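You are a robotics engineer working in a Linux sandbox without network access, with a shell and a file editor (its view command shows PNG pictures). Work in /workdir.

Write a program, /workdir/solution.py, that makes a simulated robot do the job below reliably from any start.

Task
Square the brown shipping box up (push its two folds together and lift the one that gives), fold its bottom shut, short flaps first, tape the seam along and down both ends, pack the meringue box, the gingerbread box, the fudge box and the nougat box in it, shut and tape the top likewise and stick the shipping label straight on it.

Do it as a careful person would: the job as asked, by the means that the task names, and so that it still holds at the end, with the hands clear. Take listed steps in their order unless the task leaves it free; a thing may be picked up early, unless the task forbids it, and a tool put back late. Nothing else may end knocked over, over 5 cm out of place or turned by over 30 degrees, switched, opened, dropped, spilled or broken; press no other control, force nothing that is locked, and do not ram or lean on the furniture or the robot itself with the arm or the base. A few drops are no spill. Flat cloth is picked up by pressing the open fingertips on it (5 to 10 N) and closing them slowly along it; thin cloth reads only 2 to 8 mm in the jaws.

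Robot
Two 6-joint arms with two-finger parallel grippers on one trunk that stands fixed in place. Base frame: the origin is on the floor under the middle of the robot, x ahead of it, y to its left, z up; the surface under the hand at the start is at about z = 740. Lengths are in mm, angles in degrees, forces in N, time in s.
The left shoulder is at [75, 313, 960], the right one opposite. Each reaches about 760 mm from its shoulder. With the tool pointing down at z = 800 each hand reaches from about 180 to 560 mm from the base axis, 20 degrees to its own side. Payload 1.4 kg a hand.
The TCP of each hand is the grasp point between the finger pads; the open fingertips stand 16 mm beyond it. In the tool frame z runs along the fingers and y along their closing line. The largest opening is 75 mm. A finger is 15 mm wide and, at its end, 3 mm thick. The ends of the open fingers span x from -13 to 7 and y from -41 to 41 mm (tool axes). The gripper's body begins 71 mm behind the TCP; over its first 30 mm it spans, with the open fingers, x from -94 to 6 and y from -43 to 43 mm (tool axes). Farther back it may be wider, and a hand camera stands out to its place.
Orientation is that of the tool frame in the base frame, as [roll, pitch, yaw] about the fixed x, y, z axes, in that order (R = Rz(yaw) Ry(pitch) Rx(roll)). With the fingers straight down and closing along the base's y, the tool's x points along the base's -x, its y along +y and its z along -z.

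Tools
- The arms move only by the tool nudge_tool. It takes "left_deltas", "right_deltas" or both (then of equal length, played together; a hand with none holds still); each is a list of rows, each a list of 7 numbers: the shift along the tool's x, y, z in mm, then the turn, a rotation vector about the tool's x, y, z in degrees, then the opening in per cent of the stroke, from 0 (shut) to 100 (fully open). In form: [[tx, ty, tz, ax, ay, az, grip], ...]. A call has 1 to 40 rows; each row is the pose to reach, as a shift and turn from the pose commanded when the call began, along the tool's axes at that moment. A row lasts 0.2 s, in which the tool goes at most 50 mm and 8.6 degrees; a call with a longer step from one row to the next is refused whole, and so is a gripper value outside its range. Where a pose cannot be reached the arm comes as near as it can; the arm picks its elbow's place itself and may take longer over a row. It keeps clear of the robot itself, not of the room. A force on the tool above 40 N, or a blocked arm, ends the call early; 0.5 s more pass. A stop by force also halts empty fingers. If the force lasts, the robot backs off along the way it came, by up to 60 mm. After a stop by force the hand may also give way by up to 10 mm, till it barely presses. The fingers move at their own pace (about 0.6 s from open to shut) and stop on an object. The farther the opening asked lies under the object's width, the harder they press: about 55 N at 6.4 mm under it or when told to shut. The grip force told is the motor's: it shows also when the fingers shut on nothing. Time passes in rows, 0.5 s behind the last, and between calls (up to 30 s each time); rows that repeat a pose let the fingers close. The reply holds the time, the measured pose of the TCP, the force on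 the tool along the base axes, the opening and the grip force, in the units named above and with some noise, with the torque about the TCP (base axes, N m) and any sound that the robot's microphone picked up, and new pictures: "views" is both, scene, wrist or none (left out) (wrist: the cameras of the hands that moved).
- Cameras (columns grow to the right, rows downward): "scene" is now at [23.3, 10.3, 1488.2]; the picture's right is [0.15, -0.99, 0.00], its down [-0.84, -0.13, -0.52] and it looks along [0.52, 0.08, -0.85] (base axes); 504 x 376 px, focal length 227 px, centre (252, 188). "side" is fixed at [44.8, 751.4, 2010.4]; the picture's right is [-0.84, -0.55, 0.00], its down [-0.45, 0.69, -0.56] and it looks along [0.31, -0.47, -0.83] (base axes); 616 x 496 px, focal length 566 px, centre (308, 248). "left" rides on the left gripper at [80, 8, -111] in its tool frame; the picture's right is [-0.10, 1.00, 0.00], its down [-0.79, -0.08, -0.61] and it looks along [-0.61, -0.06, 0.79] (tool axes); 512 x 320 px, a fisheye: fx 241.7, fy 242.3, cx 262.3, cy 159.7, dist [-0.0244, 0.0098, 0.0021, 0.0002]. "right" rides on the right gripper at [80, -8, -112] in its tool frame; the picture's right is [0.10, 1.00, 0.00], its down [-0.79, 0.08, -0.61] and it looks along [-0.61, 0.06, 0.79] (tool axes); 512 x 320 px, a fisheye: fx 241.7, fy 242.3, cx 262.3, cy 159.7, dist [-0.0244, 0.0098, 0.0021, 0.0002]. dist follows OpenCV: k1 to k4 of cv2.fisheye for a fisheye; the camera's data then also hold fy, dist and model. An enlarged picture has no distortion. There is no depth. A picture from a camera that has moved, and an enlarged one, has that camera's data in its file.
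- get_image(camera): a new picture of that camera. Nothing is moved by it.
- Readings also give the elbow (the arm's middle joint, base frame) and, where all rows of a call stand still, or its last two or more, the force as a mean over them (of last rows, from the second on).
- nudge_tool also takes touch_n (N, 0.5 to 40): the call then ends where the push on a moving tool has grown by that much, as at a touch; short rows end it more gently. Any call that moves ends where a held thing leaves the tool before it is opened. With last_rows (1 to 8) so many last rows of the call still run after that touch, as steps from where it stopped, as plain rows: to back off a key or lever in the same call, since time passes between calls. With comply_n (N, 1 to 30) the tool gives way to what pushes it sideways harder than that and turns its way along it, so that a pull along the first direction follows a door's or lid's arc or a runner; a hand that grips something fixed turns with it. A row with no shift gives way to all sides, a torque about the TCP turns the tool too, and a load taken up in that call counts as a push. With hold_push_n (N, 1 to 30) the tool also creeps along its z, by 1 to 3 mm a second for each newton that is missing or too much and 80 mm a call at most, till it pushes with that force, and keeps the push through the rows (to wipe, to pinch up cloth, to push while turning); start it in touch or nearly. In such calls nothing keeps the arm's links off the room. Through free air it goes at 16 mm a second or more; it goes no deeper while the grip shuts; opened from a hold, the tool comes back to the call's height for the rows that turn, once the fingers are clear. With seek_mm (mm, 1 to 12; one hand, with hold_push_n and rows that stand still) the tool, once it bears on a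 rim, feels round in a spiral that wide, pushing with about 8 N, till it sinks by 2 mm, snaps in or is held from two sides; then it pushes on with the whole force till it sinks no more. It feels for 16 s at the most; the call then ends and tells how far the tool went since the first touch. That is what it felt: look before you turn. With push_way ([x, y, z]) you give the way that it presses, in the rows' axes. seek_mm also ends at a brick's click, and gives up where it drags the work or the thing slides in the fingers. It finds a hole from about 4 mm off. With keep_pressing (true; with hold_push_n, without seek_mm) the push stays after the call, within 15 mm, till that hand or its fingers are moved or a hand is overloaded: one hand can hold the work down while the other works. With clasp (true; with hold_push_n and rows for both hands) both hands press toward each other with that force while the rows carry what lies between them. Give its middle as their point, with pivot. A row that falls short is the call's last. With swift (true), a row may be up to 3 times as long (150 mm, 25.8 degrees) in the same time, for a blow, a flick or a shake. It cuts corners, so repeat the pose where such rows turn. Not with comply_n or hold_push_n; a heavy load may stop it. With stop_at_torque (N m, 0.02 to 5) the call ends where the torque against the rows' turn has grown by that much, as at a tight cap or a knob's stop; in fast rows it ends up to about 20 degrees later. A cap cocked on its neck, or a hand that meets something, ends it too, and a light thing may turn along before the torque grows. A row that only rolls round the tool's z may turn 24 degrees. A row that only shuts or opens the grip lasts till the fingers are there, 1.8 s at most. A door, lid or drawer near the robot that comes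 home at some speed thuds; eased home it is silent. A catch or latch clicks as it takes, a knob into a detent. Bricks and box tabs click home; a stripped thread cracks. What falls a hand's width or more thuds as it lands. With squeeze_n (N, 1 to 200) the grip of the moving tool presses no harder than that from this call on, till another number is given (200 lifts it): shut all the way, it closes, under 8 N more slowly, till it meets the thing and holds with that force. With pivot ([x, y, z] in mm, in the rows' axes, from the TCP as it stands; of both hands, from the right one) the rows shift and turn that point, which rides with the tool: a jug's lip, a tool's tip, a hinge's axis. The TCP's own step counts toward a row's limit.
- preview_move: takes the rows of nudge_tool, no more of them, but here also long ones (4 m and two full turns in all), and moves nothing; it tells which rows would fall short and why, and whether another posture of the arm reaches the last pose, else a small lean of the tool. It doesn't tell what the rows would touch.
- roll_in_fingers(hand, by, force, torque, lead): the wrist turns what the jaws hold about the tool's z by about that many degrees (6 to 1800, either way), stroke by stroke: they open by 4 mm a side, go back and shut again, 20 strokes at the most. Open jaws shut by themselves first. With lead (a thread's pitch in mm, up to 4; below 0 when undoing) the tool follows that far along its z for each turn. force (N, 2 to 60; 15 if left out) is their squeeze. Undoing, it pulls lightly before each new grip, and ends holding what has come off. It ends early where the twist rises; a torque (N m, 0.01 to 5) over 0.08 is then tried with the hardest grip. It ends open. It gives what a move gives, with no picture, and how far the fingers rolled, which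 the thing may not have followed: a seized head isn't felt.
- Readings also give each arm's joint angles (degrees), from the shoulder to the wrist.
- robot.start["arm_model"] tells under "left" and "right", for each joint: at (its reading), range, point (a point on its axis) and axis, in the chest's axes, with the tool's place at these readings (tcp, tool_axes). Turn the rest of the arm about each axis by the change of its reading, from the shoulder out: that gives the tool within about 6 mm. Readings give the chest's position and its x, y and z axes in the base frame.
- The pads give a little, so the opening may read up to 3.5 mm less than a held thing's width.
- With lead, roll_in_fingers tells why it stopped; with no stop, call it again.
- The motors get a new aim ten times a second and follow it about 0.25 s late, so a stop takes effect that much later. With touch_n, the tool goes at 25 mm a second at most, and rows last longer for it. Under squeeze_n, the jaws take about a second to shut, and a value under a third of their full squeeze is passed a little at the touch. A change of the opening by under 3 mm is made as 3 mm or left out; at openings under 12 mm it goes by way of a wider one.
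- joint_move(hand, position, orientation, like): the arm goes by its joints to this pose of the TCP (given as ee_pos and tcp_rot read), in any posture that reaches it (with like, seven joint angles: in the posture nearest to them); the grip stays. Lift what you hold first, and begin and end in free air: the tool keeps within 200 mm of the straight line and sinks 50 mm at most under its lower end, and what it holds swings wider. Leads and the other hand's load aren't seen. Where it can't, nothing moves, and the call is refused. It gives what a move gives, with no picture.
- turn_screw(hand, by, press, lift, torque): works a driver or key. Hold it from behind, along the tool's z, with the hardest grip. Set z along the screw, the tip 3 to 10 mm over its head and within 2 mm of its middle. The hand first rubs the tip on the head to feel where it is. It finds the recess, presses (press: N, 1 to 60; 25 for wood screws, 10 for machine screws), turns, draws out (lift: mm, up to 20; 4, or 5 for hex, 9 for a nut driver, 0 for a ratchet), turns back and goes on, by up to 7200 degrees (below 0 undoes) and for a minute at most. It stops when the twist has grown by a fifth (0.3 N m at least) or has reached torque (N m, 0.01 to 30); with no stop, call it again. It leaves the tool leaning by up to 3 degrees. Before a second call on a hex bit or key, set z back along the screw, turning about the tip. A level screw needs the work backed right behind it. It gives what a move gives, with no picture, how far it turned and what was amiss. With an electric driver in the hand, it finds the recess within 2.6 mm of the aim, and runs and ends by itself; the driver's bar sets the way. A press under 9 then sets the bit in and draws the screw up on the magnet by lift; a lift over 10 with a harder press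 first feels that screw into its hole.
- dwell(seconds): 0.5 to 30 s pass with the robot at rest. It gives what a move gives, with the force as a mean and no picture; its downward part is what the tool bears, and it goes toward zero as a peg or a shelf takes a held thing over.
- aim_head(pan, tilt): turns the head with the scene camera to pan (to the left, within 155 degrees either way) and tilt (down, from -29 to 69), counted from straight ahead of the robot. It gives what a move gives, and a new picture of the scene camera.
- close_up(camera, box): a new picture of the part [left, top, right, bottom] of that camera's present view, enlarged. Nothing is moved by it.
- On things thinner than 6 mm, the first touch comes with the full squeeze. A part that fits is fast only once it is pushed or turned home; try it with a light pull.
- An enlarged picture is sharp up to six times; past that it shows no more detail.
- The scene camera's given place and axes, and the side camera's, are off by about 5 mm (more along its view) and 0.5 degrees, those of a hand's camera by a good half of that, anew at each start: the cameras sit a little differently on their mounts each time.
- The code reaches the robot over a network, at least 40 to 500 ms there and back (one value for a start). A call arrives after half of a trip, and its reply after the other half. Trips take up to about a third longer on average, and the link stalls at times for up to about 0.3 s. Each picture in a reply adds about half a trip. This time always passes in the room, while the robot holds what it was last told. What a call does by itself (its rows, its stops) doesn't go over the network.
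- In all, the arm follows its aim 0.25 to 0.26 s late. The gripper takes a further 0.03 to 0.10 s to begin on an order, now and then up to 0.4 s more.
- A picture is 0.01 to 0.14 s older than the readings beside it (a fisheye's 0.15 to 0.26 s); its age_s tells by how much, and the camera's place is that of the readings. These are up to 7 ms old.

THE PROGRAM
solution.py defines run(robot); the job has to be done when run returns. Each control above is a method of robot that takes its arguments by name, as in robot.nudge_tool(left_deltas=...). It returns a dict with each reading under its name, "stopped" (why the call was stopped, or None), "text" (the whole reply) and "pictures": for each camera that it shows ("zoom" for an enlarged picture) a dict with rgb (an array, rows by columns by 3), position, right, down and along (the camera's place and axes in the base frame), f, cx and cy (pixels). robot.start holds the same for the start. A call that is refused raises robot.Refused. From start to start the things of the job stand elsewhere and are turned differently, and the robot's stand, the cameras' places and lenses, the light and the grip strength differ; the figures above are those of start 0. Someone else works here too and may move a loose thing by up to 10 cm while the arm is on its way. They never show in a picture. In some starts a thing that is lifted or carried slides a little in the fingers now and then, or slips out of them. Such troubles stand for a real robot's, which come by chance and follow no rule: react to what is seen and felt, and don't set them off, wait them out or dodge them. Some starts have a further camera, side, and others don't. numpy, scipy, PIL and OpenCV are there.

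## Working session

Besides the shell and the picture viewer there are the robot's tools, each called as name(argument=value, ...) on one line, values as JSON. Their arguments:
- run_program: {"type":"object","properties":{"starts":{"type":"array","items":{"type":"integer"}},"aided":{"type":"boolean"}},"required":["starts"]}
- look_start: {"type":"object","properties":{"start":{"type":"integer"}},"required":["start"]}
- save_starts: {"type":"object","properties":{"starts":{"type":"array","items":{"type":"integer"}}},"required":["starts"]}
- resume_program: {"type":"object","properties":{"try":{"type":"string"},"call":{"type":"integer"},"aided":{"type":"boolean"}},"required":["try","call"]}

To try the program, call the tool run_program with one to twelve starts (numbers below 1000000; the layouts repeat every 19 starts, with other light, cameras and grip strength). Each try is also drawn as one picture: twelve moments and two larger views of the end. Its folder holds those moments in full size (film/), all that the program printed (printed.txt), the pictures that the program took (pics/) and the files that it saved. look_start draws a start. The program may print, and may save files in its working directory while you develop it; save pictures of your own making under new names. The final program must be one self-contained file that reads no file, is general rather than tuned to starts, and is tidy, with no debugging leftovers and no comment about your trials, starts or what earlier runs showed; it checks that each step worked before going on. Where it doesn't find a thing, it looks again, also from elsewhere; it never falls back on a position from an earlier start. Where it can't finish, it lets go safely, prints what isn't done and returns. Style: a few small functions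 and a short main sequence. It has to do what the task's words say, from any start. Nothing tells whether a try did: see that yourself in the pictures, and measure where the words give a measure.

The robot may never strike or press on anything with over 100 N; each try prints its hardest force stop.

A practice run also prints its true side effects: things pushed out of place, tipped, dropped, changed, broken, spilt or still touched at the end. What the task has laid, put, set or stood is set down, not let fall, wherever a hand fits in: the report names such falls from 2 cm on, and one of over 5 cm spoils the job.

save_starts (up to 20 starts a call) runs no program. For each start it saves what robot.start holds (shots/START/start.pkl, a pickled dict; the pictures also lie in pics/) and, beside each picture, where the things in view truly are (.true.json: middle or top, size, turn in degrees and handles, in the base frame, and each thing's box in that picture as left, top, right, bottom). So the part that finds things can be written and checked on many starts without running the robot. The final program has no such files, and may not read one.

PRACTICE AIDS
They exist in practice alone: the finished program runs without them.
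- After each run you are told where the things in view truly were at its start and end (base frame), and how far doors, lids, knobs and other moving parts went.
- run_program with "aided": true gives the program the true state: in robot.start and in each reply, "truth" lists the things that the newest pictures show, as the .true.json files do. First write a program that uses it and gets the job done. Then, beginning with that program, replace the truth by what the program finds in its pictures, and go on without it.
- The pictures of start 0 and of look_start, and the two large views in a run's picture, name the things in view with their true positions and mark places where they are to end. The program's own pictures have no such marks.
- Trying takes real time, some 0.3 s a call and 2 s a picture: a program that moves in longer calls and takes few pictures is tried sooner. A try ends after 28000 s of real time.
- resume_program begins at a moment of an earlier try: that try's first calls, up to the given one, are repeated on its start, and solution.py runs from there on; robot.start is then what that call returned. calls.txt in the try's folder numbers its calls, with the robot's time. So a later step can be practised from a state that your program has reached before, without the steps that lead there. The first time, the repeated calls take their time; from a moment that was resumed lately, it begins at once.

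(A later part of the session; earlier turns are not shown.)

```bash
cd /workdir && cat l.sh && wc -l src/*.py && cat src/e_square.py
```

```text
#!/bin/bash
# l.sh RUN [grep-pattern] : condensed log
cd /workdir; for d in runs/$1*; do echo "### $d"; grep -E "${2:-^==|MISS|STOP|UNREACH|heard|DONE|route}" $d/log.txt | cut -c1-${W:-200}; tail -n 6 $d/printed.txt | cut -c1-200; done
   94 src/a_geom.py
  118 src/b_vision.py
  519 src/c_robot.py
  113 src/d_a_things.py
  151 src/d_b_box.py
  185 src/e_square.py
   52 src/f_clasp.py
  171 src/g_flaps.py
  103 src/h_gun.py
  152 src/i_tape.py
   74 src/j_pack.py
   83 src/k_label.py
   57 src/m_main.py
 1872 total

# ---------------------------------------------------------------- squaring up

SKEWS = (3, 90, 20, 50, 84, 96, 72, 61, 40, 30, 11)
LEDGE = 60.0     # where along the near edge the lower long flap is pinned


def pin(bench, out, z, roll, lean):
    """The left hand's shut tips, nearly upright, with their flush side so far from the upper short flap's near edge."""
    return bench @ hand((CARD - BRIM - 5.5 - out, LEDGE, z), 0, 76 - 0.3 * (155 - roll), roll, -lean)


def fork(bench, skew, along, pitch, lean):
    """The right hand with the right fold between its open fingers."""
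    fold = np.array([along, -SLOT - 2 * SHORT * cos(skew), 2 * SHORT * sin(skew) + 2 * CARD])
    behind = np.interp(skew, (3, 90, 120, 150), (2, 3, 11, 24))
    return bench @ hand(fold - (0, behind, 14), pitch=pitch, lean=lean) @ shift(y=7.5 / sin(lean))


def pin_trouble(rig, bench, way):
    return rig.trouble("left", [pin(bench, 14, 5, *way), pin(bench, -20, 12, *way)], rig.around(BOX), 0)


def fork_trouble(rig, bench, stages, way=(-15, 80, 20)):
    forks = [fork(bench @ shift(y=y), skew, *way) for y, skew in stages]
    return rig.trouble("right", forks, rig.around(BOX), 15 / sin(way[2]))


def forking(rig, bench, stages, alongs):
    """Where along the fold and how steeply the right hand best forks it; the fingers are set for that."""
    ways = [(along, pitch, lean) for lean in (24, 16) for pitch in (85, 78, 70, 92, 62, 54) for along in alongs]
    way = easiest(ways, lambda way: fork_trouble(rig, bench, stages, way))
    rig.grip({"left": 0, "right": 15 / sin(way[2])})
    return way


def slide_flat(rig, bench, spot):
    """Press on the flat box with both hands, and slide it to a spot."""
    def pressers(T, z=0, way=None):
        along, pitch = way or pressing
        return {side: T @ hand((along, 65 * sign, 12.5 + z), 0, pitch, lean=-12 * sign) for side, sign in WAYS.items()}

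    pressing = easiest([(along, pitch) for along in (0, 35, -35, 70, 105) for pitch in (75, 84, 66)], lambda way: max(
        rig.trouble(side, [T], rig.around(BOX), 0) for P in (bench, spot) for z in (0, 80) for side, T in pressers(P, z, way).items()))
    rig.grip(dict.fromkeys(HANDS, 0))
    rig.travel(pressers(bench, 80))
    rig.move(pressers(bench, 15))
    confirm(rig, BOX)
    heights = rig.touch(pressers(bench))
    starts, ends = ({side: shift(z=heights[side]) @ T for side, T in pressers(P).items()} for P in (bench, spot))
    rig.move(starts, 30, dict.fromkeys(HANDS, -7 * Z))
    for side in HANDS:
        rig.arms[side].trim = 2.8 * unit((ends[side] - starts[side])[:3, 3])
    rig.reach(ends, dict.fromkeys(HANDS, -7 * Z), within=5)
    dev(rig, "slid!")
    rig.ease({side: [rig.pose(side), shift(z=80) @ rig.pose(side)] for side in HANDS})
    rig.remember(BOX, spot, lying(3))
    rig.park()


def make_room(rig, bench):
    """Get the flat box to where both hands can get at it, unless it lies so; returns its bench frame."""
    def trouble(spot):
        gaps = [clearance(carried(between(bench, spot, t), rim), rig.around(BOX)) for t in (0, 0.3, 0.6, 1)]
        forks = min(fork_trouble(rig, spot, [(-10, 2), (-142, 138)], (along, 74, 24)) for along in (-40, 0))
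        stop = rig.trouble("left", [spot @ hand((-15, FOLD + 14, 0), 0, 74)], rig.around(BOX), 0)
        return min(pin_trouble(rig, spot, (roll, 5)) for roll in (150, 130)) + forks + stop + 2 * (min(gaps[0], 12) - min(*gaps, 12))

    rim = np.pad(dotted(oblong(BRIM, FOLD, 8), 20)[0], ((0, 0), (0, 1)))
    spots = [shift(x, bench[1, 3] + y, TABLE) @ turn(Z, yaw) for x in range(405, 510, 25) if x > min(bench[0, 3], 420)
             for y in range(-60, 61, 10) for yaw in (-8, 0, 8, 16)]
    spot = easiest(sorted(spots, key=lambda spot: np.dot(apart(spot, shift(435, bench[1, 3] / 2, TABLE)), (1, 3))), trouble)
    for bearable in (4, 10):
        log("room", spot[:2, 3], heading(spot[:3, 0]), round(trouble(bench)), round(trouble(spot)))
        if trouble(bench) > trouble(spot) + bearable or abs(heading(bench[:3, 0])) > 20:
            slide_flat(rig, bench, spot)
            bench, _ = find_lying(rig, (3,))
    return bench


def pin_ledge(rig, bench, way, top):
    """From the top of the flat box, bring the left tips round onto the lower flap where it juts out."""
    def note(tag):
        log(tag, at(inv(bench), rig.pose("left")[:3, 3]) - (CARD - BRIM - 5.5, LEDGE, top))

    rig.ease({"left": [pin(bench, -18, top + 9, *way), pin(bench, 12, top + 9, *way), pin(bench, 12, top - 7, *way)]}, 40)
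    rig.settle("left")
    note("outside")
    for out in (3, -8):
        rig.move({"left": pin(bench, out, top - 7, *way)}, 25)
        rig.settle("left")
        note("at")
    rig.touch({"left": pin(bench, -12, top - 8, *way)})
    note("landed")
    rig.bear({"left": rig.pose("left")}, {"left": 2 * bench[:3, 0] - 19 * Z})
    note("bearing")


def prise(rig, bench):
    """Take the folds off their dead centre: hold the lower layer down, push the right fold in and lift it."""
    pinning = easiest([(roll, lean) for roll in range(155, 110, -10) for lean in (0, 10)], lambda way: pin_trouble(rig, bench, way))
    way, inward = forking(rig, bench, [(-10, 2), (0, 42)], (-30, 0, 25)), bench[:3, :3] @ (-1.5, 6, 0)
    landing = {"left": pin(bench, -20, 12.5, *pinning), "right": fork(bench @ shift(y=-10), 2, *way)}
    rig.travel({side: shift(z=100) @ T for side, T in landing.items()})
    rig.move({side: shift(z=22) @ T for side, T in landing.items()})
    confirm(rig, BOX)
    rig.settle(*HANDS)
    heights = rig.touch(landing)
    pin_ledge(rig, bench, pinning, 12.5 + heights["left"])
    level = shift(z=heights["right"]) @ bench
    dev(rig, "apart", "right")
    for down in (-0.5, 3):
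        level = rig.bear({"right": fork(level, 2, *way)}, {"right": inward - down * Z})["right"] @ level
        dev(rig, "wedged", "right")
    for skew, speed in ((7, 15), (15, 30), (25, 50), (34, 50), (42, 50)):
        rig.move({"right": fork(level, skew, *way)}, speed, {"right": inward})
        dev(rig, "up%d" % skew, "right")
    rig.rest(6)
    dev(rig, "held!")
    rig.move({"right": [fork(level, skew, *way) for skew in (32, 19)]}, 60, {"right": inward / 4})
    off = fork(level @ shift(y=-8), 16, *way)
    rig.ease({"left": [rig.goal("left"), shift(z=100) @ rig.goal("left") @ shift(z=-20)], "right": [off, shift(z=100) @ off]}, 80)
    rig.park()


def erect(rig, bench, first):
    """Push the folds together, lift the right one and take it past square, since the card springs back."""
    def slide(skew):
        return np.interp(skew, (max(first, 55), 100), (0, 2 * SHORT * (cos(first) - cos(85))))

    def stop(skew, way=None):
        along, pitch = way or stopping
        tip = (along, FOLD + 2 - slide(skew), np.interp(skew, (55, 70), (0, 13)))
        return levels["left"] @ hand(tip, pitch=pitch, lean=-np.interp(skew, (45, 85, 115), (0, 33, 53)))

    def lifter(skew):
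        return fork(levels["right"] @ shift(y=-slide(skew)), skew, *way)

    left, levels = bench[:3, 1], dict.fromkeys(HANDS, bench)
    ways = [(along, pitch) for pitch in (85, 78, 70, 92, 62, 54) for along in (-15, 10, -38, 35)]
    stopping = easiest(ways, lambda way: rig.trouble(
        "left", [frame(12 * left) @ stop(first, way), stop(55, way), stop(115, way)], rig.around(BOX), 0))
    way = forking(rig, bench, [(-9, first), (-slide(90), 90), (-slide(138), 138)], (-15, 10, -38, 35))
    beside = {"left": frame(12 * left) @ stop(first), "right": frame(-9 * left) @ lifter(first)}
    rig.travel({side: shift(z=100) @ T for side, T in beside.items()})
    rig.move({side: shift(z=22) @ T for side, T in beside.items()})
    confirm(rig, BOX)
    rig.settle(*HANDS)
    rig.move({"right": shift(z=-3) @ beside["right"]}, 40)
    if first < 55:
        levels["left"] = shift(z=rig.touch({"left": beside["left"]})["left"]) @ bench
        rig.move({"left": stop(first)}, 30)
    slips = rig.bear({"left": stop(first), "right": shift(z=-3) @ lifter(first)},
                     {"left": -4 * left - 5 * Z * (first < 55), "right": 4 * left})
    levels = {side: frame(left * (slips[side][:3, 3] @ left)) @ levels[side] for side in HANDS}
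    dev(rig, "squeeze")
    for skew in (skew for skew in (12, 25, 40, 55, 70, 85, 100, 115) if skew > first + 4):
        ahead, down = np.interp(skew, (100, 115), (4, 3)), np.interp(skew, (12, 70, 100, 115), (0, 2, 4, 6))
        rig.move({"left": stop(skew), "right": lifter(skew)}, 60,
                 {"left": -ahead * left - 5 * Z * (skew <= 55), "right": ahead * left - down * Z})
        dev(rig, "th%d" % skew)
        if skew == 55:
            check(find_lying(rig, (55, 45, 17))[1] > 17, "the folds don't give")
    rig.move({"right": lifter(115)}, push={"right": left - 7 * Z})
    rig.ease({"left": [stop(115) @ shift(z=-10), shift(z=20) @ stop(115) @ shift(z=-60)]}, 100)
    rig.remember(BOX, bench @ shift(y=-slide(115)), lying(115))
    rig.park("left")
    for skew, down in ((125, 5), (140, 3)):
        rig.move({"right": lifter(skew)}, 60, {"right": 0.5 * left - down * Z})
    rig.rest(22)
    dev(rig, "held!")
    rig.ease({"right": [lifter(125), lifter(110), lifter(95), frame(40 * Z - 40 * left) @ lifter(90)]})
    rig.remember(BOX, rig.places[BOX], lying(90))
    rig.park()


def square_up(rig):
    bench, skew = find_lying(rig, SKEWS)
    if skew < 10:
        prise(rig, make_room(rig, bench))
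        bench, skew = find_lying(rig, (17, 3, 7, 12, 23, 30))
        check(skew > 5, "the folds stay flat")
    if skew < 80:
        erect(rig, bench, skew)
        check(find_lying(rig, SKEWS)[1] > 80, "the box doesn't stay square")
```

```bash
cd /workdir && cat src/a_geom.py src/c_robot.py
```

```text
"""Square up, tape, pack, close and label a shipping box with two soft arms."""
from collections import namedtuple

import cv2
import numpy as np
from scipy.optimize import least_squares
from scipy.spatial.transform import Rotation

TABLE = 740.0
HANDS = ("left", "right")
X, Y, Z = np.eye(3)
CORNERS = np.array([(x, y, z) for x in (-1, 1) for y in (-1, 1) for z in (-1, 1)])


# ---------------------------------------------------------------- geometry

def unit(v):
    return np.asarray(v, float) / np.linalg.norm(v, axis=-1, keepdims=True)


def frame(origin=(0, 0, 0), axes=np.eye(3)):
    T = np.eye(4)
    T[:3, :3], T[:3, 3] = axes, origin
    return T


def shift(x=0.0, y=0.0, z=0.0):
    return frame((x, y, z))


def turn(axis, degrees, about=(0, 0, 0)):
    R = cv2.Rodrigues(np.radians(np.asarray(axis, float) * degrees))[0]
    return frame(about - R @ about, R)


def aim(origin, z, x):
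    """The frame with this z axis and its x axis as near to x as can be."""
    z = unit(z)
    x = unit(x - z * (z @ x))
    return frame(origin, np.c_[x, np.cross(z, x), z])


def at(T, points):
    return np.asarray(points, float) @ T[:3, :3].T + T[:3, 3]


def inv(T):
    return np.linalg.inv(T)


def rotvec(R):
    return Rotation.from_matrix(R[:3, :3]).as_rotvec(degrees=True)


def apart(A, B):
    """Distance and angle between two frames."""
    return np.linalg.norm(A[:3, 3] - B[:3, 3]), np.linalg.norm(rotvec(inv(A) @ B))


def between(A, B, t):
    T = A @ turn(rotvec(inv(A) @ B), t)
    T[:3, 3] = A[:3, 3] + (B[:3, 3] - A[:3, 3]) * t
    return T


def heading(v):
    return np.degrees(np.arctan2(v[1], v[0]))


def level(degrees):
    return turn(Z, degrees)[:3, 0]


def wrap(degrees, period=360):
    return (degrees + period / 2) % period - period / 2


def sin(degrees):
    return np.sin(np.radians(degrees))


def cos(degrees):
    return np.cos(np.radians(degrees))


def block(T, low, high):
    """A cuboid as (frame at its middle, half sizes), from its corners in the frame T."""
    low, high = np.array(low, float), np.array(high, float)
    return T @ frame((low + high) / 2), np.abs(high - low) / 2


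def placed(T, blocks):
    return [(T @ B, half) for B, half in blocks]


# ---------------------------------------------------------------- the arms

JOINTS = [0, 1, 3, 4, 5, 6]                           # the readings that belong to real joints
STIFFNESS = np.radians([80, 80, 80, 12, 12, 12]) * 1000  # N mm per degree
FRICTION = np.array([0.3, 0.9, 0.9, 0.9, 0.9, 0.7])   # degrees by which a joint trails its command
HOME = np.array([0.0, 0, 90, 0, 90, 0])               # upper arm upright, hand straight ahead
PARKED = np.array([-42.0, 0, 95, 75, 90, 0])
SHOWN = np.array([[26, 54, 48, 79, 90, 35], [-17, 40, 66, 75, 38, -102], [-27, 36, 70, 67, 42, 16],
                  [-39, 6, 125, 54, 45, 1], [1, 1, 103, 76, 90, 44], [8, -23, 131, 43, 36, -66],
                  [6, -43, 159, 13, 36, -87], [44, -10, 153, -38, 56, -68], [24, 21, 115, -27, 39, -56],
                  [20, 30, 90, 35, 50, -30]], float)   # postures in which the head sees both fingertips
TIP = 16.0                                            # a hand's frame lies this far beyond the TCP
FREE = np.zeros(3)
OTHER, WAYS = {"left": "right", "right": "left"}, {"left": 1, "right": -1}
ROOM = [block(np.eye(4), (100, -900, 0), (1000, 900, TABLE + 75)),   # what lies on the table, and the easel behind
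        block(shift(630, 0, TABLE) @ turn(Y, 30), (0, -450, 0), (300, 450, 300))]
TRUNK = [block(np.eye(4), (-100, -420, 0), (125, 420, 835)), block(np.eye(4), (-40, -35, 0), (30, 35, 1600)),
         *(block(shift(y=y), (0, -80, 0), (105, 80, 930)) for y in (-313, 313))]
BULK = np.array([(0, 0, -186, 85), (85, 0, -130, 40), (-45, 67, -102, 34), (-45, -67, -102, 34)])   # kept off the trunk


class Miss(Exception):
    """A step didn't work."""


def check(condition, trouble):
    if not condition:
        raise Miss(trouble)


def hand(tip, toward=0, pitch=90, roll=0, lean=0):
    """A hand frame whose fingers point along this heading and so far down, leaning to the right.

    Unrolled, the camera is below the hand; a roll of 90 takes it to the left.
    """
    return frame(tip) @ turn(Z, toward) @ turn(X, lean) @ turn(Y, 90 + pitch) @ turn(Z, roll)


def hand_blocks(T, opening=75):
    """The room that a hand takes up."""
    side = opening / 2
    return [block(T, low, high) for low, high in (
        ((-30, -side - 8, -35), (6, side + 8, 0)), ((-65, -side - 18, -60), (6, side + 18, -35)),
        ((-100, -side - 42, -125), (8, side + 42, -60)), ((-80, -36, -250), (0, 36, -125)),
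        ((0, -25, -160), (112, 25, -105)))]


def hand_balls(opening):
    """Balls (x, y, z, radius) that cover a hand."""
    finger = np.array([(0, 1, -4, 5), (-6, 3, -20, 9), (0, 5, -38, 7), (-31, 5, -39, 8), (-45, 8, -55, 10),
                       (-4, 12, -72, 11), (-85, 10, -82, 14)]) + (0, opening / 2, 0, 0)
    side = np.vstack([finger, (-80, 30, -105, 18), (-45, 30, -105, 18), (-10, 30, -105, 18)])
    return np.vstack([side, side * (1, -1, 1, 1), (-45, 0, -140, 40), (25, 0, -150, 10), (50, 0, -145, 10),
                      (88, 0, -130, 26)])


def carried(T, balls):
    return np.c_[at(T, balls[:, :3]), balls[:, 3]]


def clearance(balls, blocks):
    """The least gap between balls and blocks; below 0 where they overlap."""
    gaps = [np.inf]
    for T, half in blocks:
        d = np.abs((balls[:, :3] - T[:3, 3]) @ T[:3, :3]) - half
        gaps.append((np.linalg.norm(np.maximum(d, 0), axis=1) + np.minimum(d.max(1), 0) - balls[:, 3]).min())
    return min(gaps)


def easiest(options, trouble):
    """The earliest of the options that gives about as little trouble as any."""
    best = (np.inf, None)
    for i, option in enumerate(options):
        if best[0] > 8 * i / len(options):
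            best = min(best, (trouble(option) + 8 * i / len(options), i))
    log("easiest", best[1], [o for o in options[best[1]] if np.ndim(o) == 0] if isinstance(options[0], tuple) else options[best[1]] if np.ndim(options[0]) == 0 else "", round(best[0], 1))
    return options[best[1]]


class Arm:
    """One arm: its geometry, how far it truly is from its readings, and what it was last told."""

    def __init__(self, start, side):
        model, chest = start["arm_model"][side], np.array(start["chest position"])
        self.zero, self.limits = np.array(model["at"])[JOINTS], (np.array(model["range"])[JOINTS] + (1, -1)).T
        self.pivots, self.axes = np.array(model["point"])[JOINTS] + chest, unit(np.array(model["axis"])[JOINTS])
        self.tool = aim(model["tcp"] + chest, *np.array(model["tool_axes"])[[2, 0]])
        self.home = self.chain(HOME)
        self.error = np.zeros(9)                      # joint offsets and a shift of the shoulder
        self.read = self.goal = self.told = np.array(start[side + "_joint angles"])[JOINTS]
        self.lead, self.bias = np.zeros(6), np.zeros(6)
        self.push, self.trim, self.grip = np.zeros(3), np.zeros(3), 100.0
        self.camera = moved(inv(self.chain(self.read)[0]), start["pictures"][side])
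        self.hold()

    def hold(self, name=None, grasp=np.eye(4), balls=(), load=(FREE, 0), point=FREE):
        """Note what the hand holds, and in which grasp.

        In the thing's frame, balls cover it, load is its middle and weight, and point where it pushes.
        """
        self.thing, self.grasp, self.held = name, grasp, carried(inv(grasp), np.reshape(balls, (-1, 4)))
        self.load, self.point = (at(inv(grasp), load[0]), load[1]), at(inv(grasp), point)

    def chain(self, q):
        """The TCP's frame, the joints' places and their axes, as the robot reckons them."""
        T, pivots, axes = np.eye(4), [], []
        for pivot, axis, angle in zip(self.pivots, self.axes, q - self.zero):
            pivots.append(at(T, pivot))
            axes.append(T[:3, :3] @ axis)
            T = T @ turn(axis, angle, pivot)
        return T @ self.tool, np.array(pivots), np.array(axes)

    def pose(self, q):
        """Where the hand truly is at these readings."""
        return frame(self.error[6:]) @ self.chain(q + self.error[:6])[0] @ shift(z=TIP)

    def jacobian(self, q, point):
        """How far a point of the hand moves for a degree of each joint."""
        T, pivots, axes = self.chain(q + self.error[:6])
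        return np.radians(np.cross(axes, at(T, TIP * Z + point) - pivots)).T

    def solve(self, T):
        """The readings that put the hand at T, and by how much T lies beyond the arm's length."""
        home, (base, shoulder, elbow, pitch, yaw, roll), axes = self.home
        motion, hand_way = frame(-self.error[6:]) @ T @ inv(home @ shift(z=TIP)), axes[0, 2]
        wrist = at(motion, (yaw[0], roll[1], roll[2])) - base
        down, left, spin = Rotation.from_matrix((turn(Z, -heading(wrist)) @ motion)[:3, :3]).as_euler("YZX", True)
        upper, fore, span = (complex(v[0], v[2]) for v in (
            elbow - shoulder, pitch - elbow, (np.hypot(*wrist[:2]), 0, wrist[2]) + base - shoulder
            - (yaw - pitch)[0] * np.array([cos(down), 0, -sin(down)])))
        bend = np.arccos(np.clip((abs(span) ** 2 - abs(upper) ** 2 - abs(fore) ** 2) / abs(2 * upper * fore), -1, 1))
        first = np.angle((abs(upper) + abs(fore) * np.exp(-1j * bend)) * upper / span, True)
        second = np.degrees(bend) + np.angle(fore / upper, True)
        q = HOME + (hand_way * heading(wrist), first, second, down - first - second, -hand_way * left, hand_way * spin)
        return q - self.error[:6], max(abs(span) - abs(upper) - abs(fore) + 4, 0)

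    def strain(self, path):
        """How ill a list of poses suits the arm: 0 if all are easy, over 14 if one can't be reached."""
        worst = 0
        for T in np.reshape(path, (-1, 4, 4)):
            q, beyond = self.solve(T)
            room = min(np.minimum(q - self.limits[0], self.limits[1] - q).min(), q[2] - 14)
            gap = clearance(carried(self.chain(q)[0] @ shift(z=TIP), BULK), TRUNK) if beyond < 4 else 0
            worst = max(worst, beyond + max(13 - room, 0) + max(-gap, 0))
        return worst

    def give(self, q):
        """How far the soft joints must be told beyond q to bear the load and push as wanted."""
        middle, weight = self.load
        return np.degrees(self.push @ self.jacobian(q, self.point) + weight * self.jacobian(q, middle)[2]) / STIFFNESS

    def firmer(self, most):
        """The push, up to most, that takes up the better part of what the tip lags behind its goal."""
        J = self.jacobian(self.goal, self.point)
        softness = J * np.degrees(1 / STIFFNESS) @ J.T + np.eye(3)
        push = self.push + 0.8 * np.linalg.solve(softness, at(self.pose(self.goal) - self.pose(self.read), self.point))
        return push * min(1, most / (np.linalg.norm(push) + 1e-9))

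    def catch_up(self, force, most):
        """Trim the push, up to most, by what the tip lags behind its goal across the force; returns that lag."""
        J = self.jacobian(self.goal, self.point)
        across = np.eye(3) - np.outer(force, force) / (force @ force + 1e-9)
        lag = across @ at(self.pose(self.goal) - self.pose(self.read), self.point)
        self.trim = across @ (self.trim + 0.7 * np.linalg.solve(J * np.degrees(1 / STIFFNESS) @ J.T + np.eye(3), lag))
        self.trim *= min(1, most / (np.linalg.norm(self.trim) + 1e-9))
        return np.linalg.norm(lag)

    def command(self, q):
        """The command that brings the arm to q, ahead of it by the joints' friction."""
        self.lead, self.goal = np.clip(self.lead + 6 * (q - self.goal), -FRICTION, FRICTION), q
        return np.clip(q + self.lead + self.bias + self.give(q), *self.limits)

    def balls(self, q, opening=None):
        T, pivots, _ = self.chain(q + self.error[:6])
        links = np.vstack([np.linspace(pivots[1:3], pivots[2:4], 7).reshape(-1, 3), pivots[4:]])
        own = carried(T @ shift(z=TIP), np.vstack([hand_balls(0.75 * self.grip if opening is None else opening), self.held]))
        return carried(frame(self.error[6:]), np.vstack([np.c_[links, np.full(len(links), 44)], own]))

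    def blocks(self):
        pivots = self.chain(self.read + self.error[:6])[1] + self.error[6:]
        links = [block(aim(a, b - a, X + Y), (-42, -42, -35), (42, 42, np.linalg.norm(b - a) + 35))
                 for a, b in zip(pivots[1:5], pivots[2:])]
        return links + hand_blocks(self.pose(self.read), 0.75 * self.grip)


class Rig:
    """The robot, moved by true poses of its fingertips."""

    def __init__(self, robot):
        self.robot, self.last = robot, robot.start
        self.arms = {side: Arm(robot.start, side) for side in HANDS}
        self.camera, self.camera_error = robot.start["pictures"]["scene"], np.eye(4)
        self.places, self.shapes, self.rooms = {}, {}, {}   # by name, a thing's frame, its shape and the blocks round it
        self.sounds, self.berths = "", list(BERTHS)

    def remember(self, name, T, shape, room=None):
        self.places[name], self.shapes[name], self.rooms[name] = T, shape, placed(T, room or shape.solids)
        return T

    def around(self, *but):
        """The blocks round the things on the table."""
        return [b for name, blocks in self.rooms.items() if name not in but for b in blocks]

    def note(self, reply):
        self.last = reply
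        self.sounds += "".join(line for line in reply["text"].splitlines() if "heard" in line)
        for side, arm in self.arms.items():
            arm.read = np.array(reply[side + "_joint angles"])[JOINTS]
        return reply

    def pose(self, side):
        return self.arms[side].pose(self.arms[side].read)

    def goal(self, side):
        return self.arms[side].pose(self.arms[side].goal)

    def opening(self, side):
        return self.last[side + "_opening"]

    def anchor(self, side):
        """Tell the arm to stay where it is, so that its command is known; from the trunk it must first move off."""
        arm = self.arms[side]
        arm.lead, arm.bias, arm.push = np.zeros(6), np.zeros(6), FREE
        for _ in range(6):
            arm.told = arm.goal = arm.read
            T = arm.chain(arm.told)[0]
            angles = Rotation.from_matrix(T[:3, :3]).as_euler("xyz", degrees=True)
            try:
                return self.note(self.robot.joint_move(hand=side, position=T[:3, 3].tolist(), orientation=angles.tolist()))
            except self.robot.Refused:
                log("anchor refused")
                off = [*((8, 0, 8) @ T[:3, :3]).tolist(), 0, 0, 0, arm.grip]
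                self.note(self.robot.nudge_tool(**{side + "_deltas": [off]}))
        raise Miss(f"the {side} arm is stuck")

    def play(self, commands, **options):
        """Send equally long lists of joint commands as rows, split where a step is too long."""
        rows = {side: [] for side in commands}
        for step in zip(*commands.values()):
            ends = {side: ((rows[side] or [self.arms[side].told])[-1], q) for side, q in zip(commands, step)}
< truncated lines 336-343 >
...side][first:first + 40]
                base = inv(arm.chain(arm.told)[0])
                deltas[side + "_deltas"] = [[*D[:3, 3].tolist(), *rotvec(D).tolist(), arm.grip]
                                            for D in (base @ arm.chain(q)[0] for q in part)]
                arm.told = part[-1]
            reply = self.note(self.robot.nudge_tool(**deltas, **options))
            if reply["stopped"] or "short" in reply["text"]:
                log("STOP", reply["stopped"], [line for line in reply["text"].splitlines() if "short" in line], [(self.arms[h].goal, self.arms[h].told - self.arms[h].read, reply[h + "_force"]) for h in rows])
                for side in rows:
                    self.anchor(side)
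                return check(not reply["stopped"], reply["stopped"])

    def move(self, paths, speed=150, push=None):
        """Take the hands through their lists of poses, straight from one to the next, at speed mm/s.

        push gives for a hand the force that its tip is to exert by the end of the first leg.
        """
        paths = {side: [self.goal(side), *np.reshape(path, (-1, 4, 4))] for side, path in paths.items()}
        commands = {side: [] for side in paths}
        for leg in zip(*(zip(path, path[1:]) for path in paths.values())):
            size = max(max(far, 5 * angle) for far, angle in (apart(*ends) for ends in leg))
            count = max(int(size / (0.2 * speed)) + 1, 4 if push else 1)
            for side, ends in zip(paths, leg):
                arm = self.arms[side]
                pushes = np.linspace(arm.push, (push or {}).get(side, arm.push), count + 1)
                for i in range(1, count + 1):
                    q, miss = arm.solve(between(*ends, i / count))
                    if miss > 2 or (q < arm.limits[0]).any() or (q > arm.limits[1]).any():
                        unreach(side, round(miss), q)
                    q = np.clip(q, *arm.limits)
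                    arm.push = pushes[i]
                    commands[side].append(arm.command(q))
            push = None
        self.play(commands)

    def reach(self, poses, forces=None, most=6, within=3, speed=40):
        """Move to poses, pushing up to most newtons harder till the tips are within so many mm of them.

        forces gives for a hand the force with which it bears on the work: that way the work stops it.
        """
        forces = {side: np.array((forces or {}).get(side, FREE), float) for side in poses}
        for _ in range(4):
            self.move(poses, speed, {side: forces[side] + self.arms[side].trim for side in poses})
            if max([self.arms[side].catch_up(forces[side], most) for side in poses]) < within:
                return True
        return False

    def touch(self, poses):
        """Lower the hands step by step till they stall on what lies at about these poses; returns how far above those."""
        heights, before = {}, dict.fromkeys(poses, np.inf)
        for z in range(-4, -35, -6):
            going = {side: T for side, T in poses.items() if side not in heights}
            self.move({side: [shift(z=z) @ T] * 2 for side, T in going.items()}, 30)
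            for side, T in going.items():
                height = self.pose(side)[2, 3] - T[2, 3]
                if height > z + 7 and height > before[side] - 2:
                    heights[side] = height
                before[side] = height
            if len(heights) == len(poses):
                self.move({side: shift(z=heights[side]) @ T for side, T in poses.items()}, 30)
                log("touch", z, {side: round(float(h), 1) for side, h in heights.items()})
                return heights
        raise Miss("the fingers touch nothing")

    def bear(self, poses, forces):
        """Push on what lies at about these poses, and stay where that stops the hands; returns their shifts from the poses."""
        self.move(poses, 30, {side: forces[side] * Z / 2 for side in poses})
        self.move({side: [T] * 2 for side, T in poses.items()}, 30, forces)
        shifts = {side: frame(self.pose(side)[:3, 3] - T[:3, 3]) for side, T in poses.items()}
        log("bear", {side: S[:3, 3] for side, S in shifts.items()})
        self.move({side: shifts[side] @ T for side, T in poses.items()}, 30)
        return shifts

    def press(self, side, force):
        """Stay, and push with this force."""
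        self.arms[side].trim = FREE
        self.move({side: self.goal(side)}, push={side: force})

    def ease(self, paths, speed=60):
        """Move, and stop pushing."""
        for side in paths:
            self.arms[side].trim = FREE
        self.move(paths, speed, dict.fromkeys(paths, FREE))

    def trouble(self, side, poses, blocks, opening):
        """How ill these poses suit the arm, and how much too near to the blocks they take it."""
        arm = self.arms[side]
        gap = min(clearance(arm.balls(arm.solve(T)[0], opening), blocks) for T in poses)
        return arm.strain(poses) + max(12 - gap, 0)

    def swing(self, postures):
        """Take the arms to these joint angles, each joint at an even pace."""
        count = int(max(np.abs(q - self.arms[side].goal).max() for side, q in postures.items()) / 6) + 1
        steps = {side: np.linspace(self.arms[side].goal, q, count + 1)[1:] for side, q in postures.items()}
        self.play({side: [self.arms[side].command(q) for q in steps[side]] for side in steps})

    def route(self, side, end):
        """Joint angles on the way to end that keep clear of the things, the other arm and the trunk."""
        arm, other = self.arms[side], self.arms[OTHER[side]]
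        blocks, others = ROOM + self.around(), other.balls(other.goal)

        def gap(q):
            balls = arm.balls(q)
            to_other = np.linalg.norm(balls[:, None, :3] - others[:, :3], axis=2) - balls[:, 3:] - others[:, 3]
            return min(clearance(balls, blocks), to_other.min() - 10, clearance(balls[13:], TRUNK) - 5)

        def steps(vias):
            stops = [arm.goal, *vias, end]
            return np.vstack([np.linspace(a, b, int(np.abs(b - a).max() / 5) + 2)[1:] for a, b in zip(stops, stops[1:])])

        def cost(vias):
            path = steps(vias)
            gone = np.cumsum(np.abs(np.diff(path, axis=0, prepend=[arm.goal]))[:, :4].max(1))
            wanted = np.minimum(30, np.minimum(first + gone, last + gone[-1] - gone)) - 3
            return sum(max(want - gap(q), 0) for want, q in zip(wanted, path)), len(path)

        first, last, random = gap(arm.goal), gap(end), np.random.default_rng(0)
        line, best = np.linspace(arm.goal, end, 6)[[1, 4]], ((np.inf, 0), None)
        for i in range(150):
            vias = line - 9 * i * np.array([0, 1, 0, -0.5, 0, 0]) if i < 5 else best[1] + random.normal(0, 7, (2, 6))
            vias = np.clip(vias, *arm.limits)
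            best = min(best, (cost(vias), vias), key=lambda b: b[0][0] + b[0][1] / 4)
            if best[0][0] < 4:
                break
        if i > 5: log("route", side, i, best[0], first, last)
        return steps(best[1])

    def travel(self, targets):
        """Take each hand in turn through free air to a pose, or to joint angles."""
        for side, target in targets.items():
            arm = self.arms[side]
            if np.ndim(target) == 2 and arm.strain(target) > 13: unreach(side, "travel", *arm.solve(target))
            end = np.clip(arm.solve(target)[0] if np.ndim(target) == 2 else target, *arm.limits)
            arm.push = arm.trim = FREE
            self.play({side: [arm.command(q) for q in self.route(side, end)]})

    def park(self, *sides):
        self.travel({side: PARKED for side in sides or HANDS if np.abs(self.arms[side].goal - PARKED).max() > 1})

    def withdraw(self):
        """Stop pushing, let go of all that isn't carried, lift the hands clear and park them."""
        busy = [side for side in HANDS if np.abs(self.arms[side].goal - PARKED).max() > 1]
        for side in reversed(busy):
            self.anchor(side)
        for side in busy:
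            arm, T = self.arms[side], self.pose(side)
            if self.opening(side) < 8 and arm.thing != LABEL:
                arm.hold()
            if not arm.thing:
                self.grip({side: min(self.opening(side) + 12, 75)})
            T = T @ shift(z=-50 * (T[2, 2] > -0.65 and not arm.thing))
            self.ease({side: [T, shift(z=np.clip(TABLE + 330 - T[2, 3], 40, 150) if not arm.thing else 150) @ T]})
            self.park(side)

    def settle(self, *sides):
        """In free air, correct the commands till the hands stand where they should."""
        for _ in range(4):
            commands = {}
            for side in sides:
                arm = self.arms[side]
                miss = arm.goal - arm.read
                if apart(self.pose(side), self.goal(side))[0] > 1.5 or np.abs(miss).max() > 0.7:
                    off = np.abs(miss) > 0.15
                    lead = np.where(off, FRICTION * np.sign(miss), arm.lead)
                    q = arm.told + off * (miss + 0.8 * (lead - arm.lead) * (lead * arm.lead <= 0))
                    arm.lead, arm.bias = lead, q - arm.goal - lead - arm.give(arm.goal)
                    commands[side] = [np.clip(q, *arm.limits)] * 2
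            if not commands:
                return
            self.play(commands)

    def grip(self, openings, squeeze=200):
        """Open or shut the fingers to so many millimetres."""
        for side, opening in openings.items():
            self.arms[side].grip = float(np.clip(opening / 0.75, 0, 100))
        self.play({side: [self.arms[side].told] * 4 for side in openings}, squeeze_n=squeeze)

    def rest(self, seconds=0.6):
        self.note(self.robot.dwell(seconds=seconds))

    def look(self, point, radius, side=None):
        """A close-up of what lies within radius of a point, from the head or from the hand on one side."""
        point, error, view = np.array(point, float), self.camera_error, moved(self.camera_error, self.camera)
        if side:
            arm, tcp = self.arms[side], self.pose(side) @ shift(z=-TIP)
            error, view = tcp @ inv(arm.chain(arm.read)[0]), moved(tcp, arm.camera)
        size, pixel = np.array(view["rgb"].shape[1::-1]), project(view, point)
        half = np.minimum(size / size[1] * radius * scale(view, point), size / 2).astype(int)
        if side:
            off = (pixel - size / 2) / view["f"]
            pixel = size / 2 + view["f"] * unit(off) * np.arctan(np.linalg.norm(off))
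        middle = np.clip(pixel, half, size - half).astype(int)
        reply = self.robot.close_up(camera=side or "scene", box=np.r_[middle - half, middle + half].tolist())
        return moved(error, reply["pictures"]["zoom"])

    def blocks(self):
        """The parts of the robot that may hide something from the head."""
        return [block(np.eye(4), (0, -420, 0), (168, 420, 835))] + [b for arm in self.arms.values() for b in arm.blocks()]


# ---------------------------------------------------------------- calibration

def finger_corners(side, opening):
    """The corners of the last 36 mm of a finger in the hand's frame: four at its tip, then four behind."""
    section = np.array([[5, 0, 0], [-6, 0, 0], [5, 2.5, 0], [-6, 2, 0],
                        [5.5, 0, -36], [-37, 0, -36], [5.5, 9.5, -36], [-37, 9, -36]])
    return (section + (0, opening / 2, 0)) * (1, side, 1)


def finger_match(picture, corners, reach):
    """How well a dark finger with these corners fits, for every shift of up to reach pixels."""
    pixels = project(picture, corners)
    low = np.floor(pixels.min(0)).astype(int) - 8
    size = np.ceil(pixels.max(0)).astype(int) + 8 - low
    shape, root = np.zeros(size[::-1] * 3, np.uint8), np.ones(size[::-1], np.uint8)
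    cv2.fillConvexPoly(shape, cv2.convexHull((((pixels - low) * 3 + 1) * 16).astype(np.int32)), 255, shift=4)
    cv2.fillConvexPoly(root, cv2.convexHull((pixels[4:] - low).astype(np.int32)), 0)
    shape = cv2.GaussianBlur(cv2.resize(shape, tuple(size), interpolation=cv2.INTER_AREA) / 255, (0, 0), 1)
    weight = np.clip(cv2.distanceTransform(root, cv2.DIST_L2, 3) / 8 - 0.5, 0, 1)
    outline = (-np.dstack(np.gradient(shape)) * weight[..., None]).astype(np.float32)
    slope = np.dstack(np.gradient(cv2.GaussianBlur(np.log(picture["rgb"].max(2) + np.float32(10)), (0, 0), 0.8)))
    slope /= np.linalg.norm(slope, axis=2, keepdims=True) + 0.1
    window = cv2.warpAffine(slope, np.c_[np.eye(2), reach - low], tuple(size + 2 * reach))
    return cv2.matchTemplate(window, outline, cv2.TM_CCORR) / np.linalg.norm(outline, axis=2).sum()


def find_fingertips(picture, T, opening, reach, slack):
    """The pixels of both fingertips, sought within reach mm of the pose T; None if they don't show."""
    reach, slack = (int(mm * scale(picture, T[:3, 3])) for mm in (reach, slack))
    fingers = [at(T, finger_corners(side, opening)) for side in (-1, 1)]
    fits = [finger_match(picture, corners, reach + slack) for corners in fingers]
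    both = sum(cv2.dilate(fit, np.ones((2 * slack + 1,) * 2)) for fit in fits)[slack:-slack, slack:-slack]
    u, v = cv2.minMaxLoc(cv2.GaussianBlur(both, (0, 0), 2))[3]
    peaks = [cv2.minMaxLoc(fit[v:v + 2 * slack + 1, u:u + 2 * slack + 1]) for fit in fits]
    if min(peak[1] for peak in peaks) < 0.33:
        return None
    return np.array([project(picture, corners[:4].mean(0)) + peak[3] + (u, v) - reach - slack
                     for corners, peak in zip(fingers, peaks)])


def fit_arm(arm, views):
    """Find an arm's errors from (readings, opening, picture) views of its fingertips; True if they agree."""
    def misses(error):
        arm.error, found = error, []
        for q, opening, picture, pixels in seen:
            tips = at(arm.pose(q), [finger_corners(side, opening)[:4].mean(0) for side in (-1, 1)])
            miss = (project(picture, tips) - pixels) / scale(picture, tips[0])
            found += [miss.mean(0), (miss[0] - miss[1]) / 0.6]
        return np.concatenate(found + [error / (1, 1.5, 1.5, 4, 3, 3, 20, 10, 8)])

    for reach, slack in ((38, 5), (12, 3), (4, 2)):
        seen = [(q, opening, picture, find_fingertips(picture, arm.pose(q), opening, reach, slack))
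                for q, opening, picture in views]
        seen = [view for view in seen if view[3] is not None]
        fit = least_squares(misses, arm.error, loss="soft_l1")
        arm.error = fit.x
    log("cal", len(seen), fit.fun[:-9].std(), fit.x)
    return len(seen) >= 6 and np.median(np.abs(fit.fun)) < 1.5


def calibrate(rig, side):
    """Show a hand to the head in several postures, and learn how far it is from its readings."""
    views = []
    rig.grip({side: 75})
    for q in SHOWN:
        rig.swing({side: q})
        rig.rest()
        views.append((rig.arms[side].read, rig.opening(side), rig.look(rig.pose(side)[:3, 3], 80)))
    rig.swing({side: PARKED})
    check(fit_arm(rig.arms[side], views), f"the {side} fingertips can't be made out")
```

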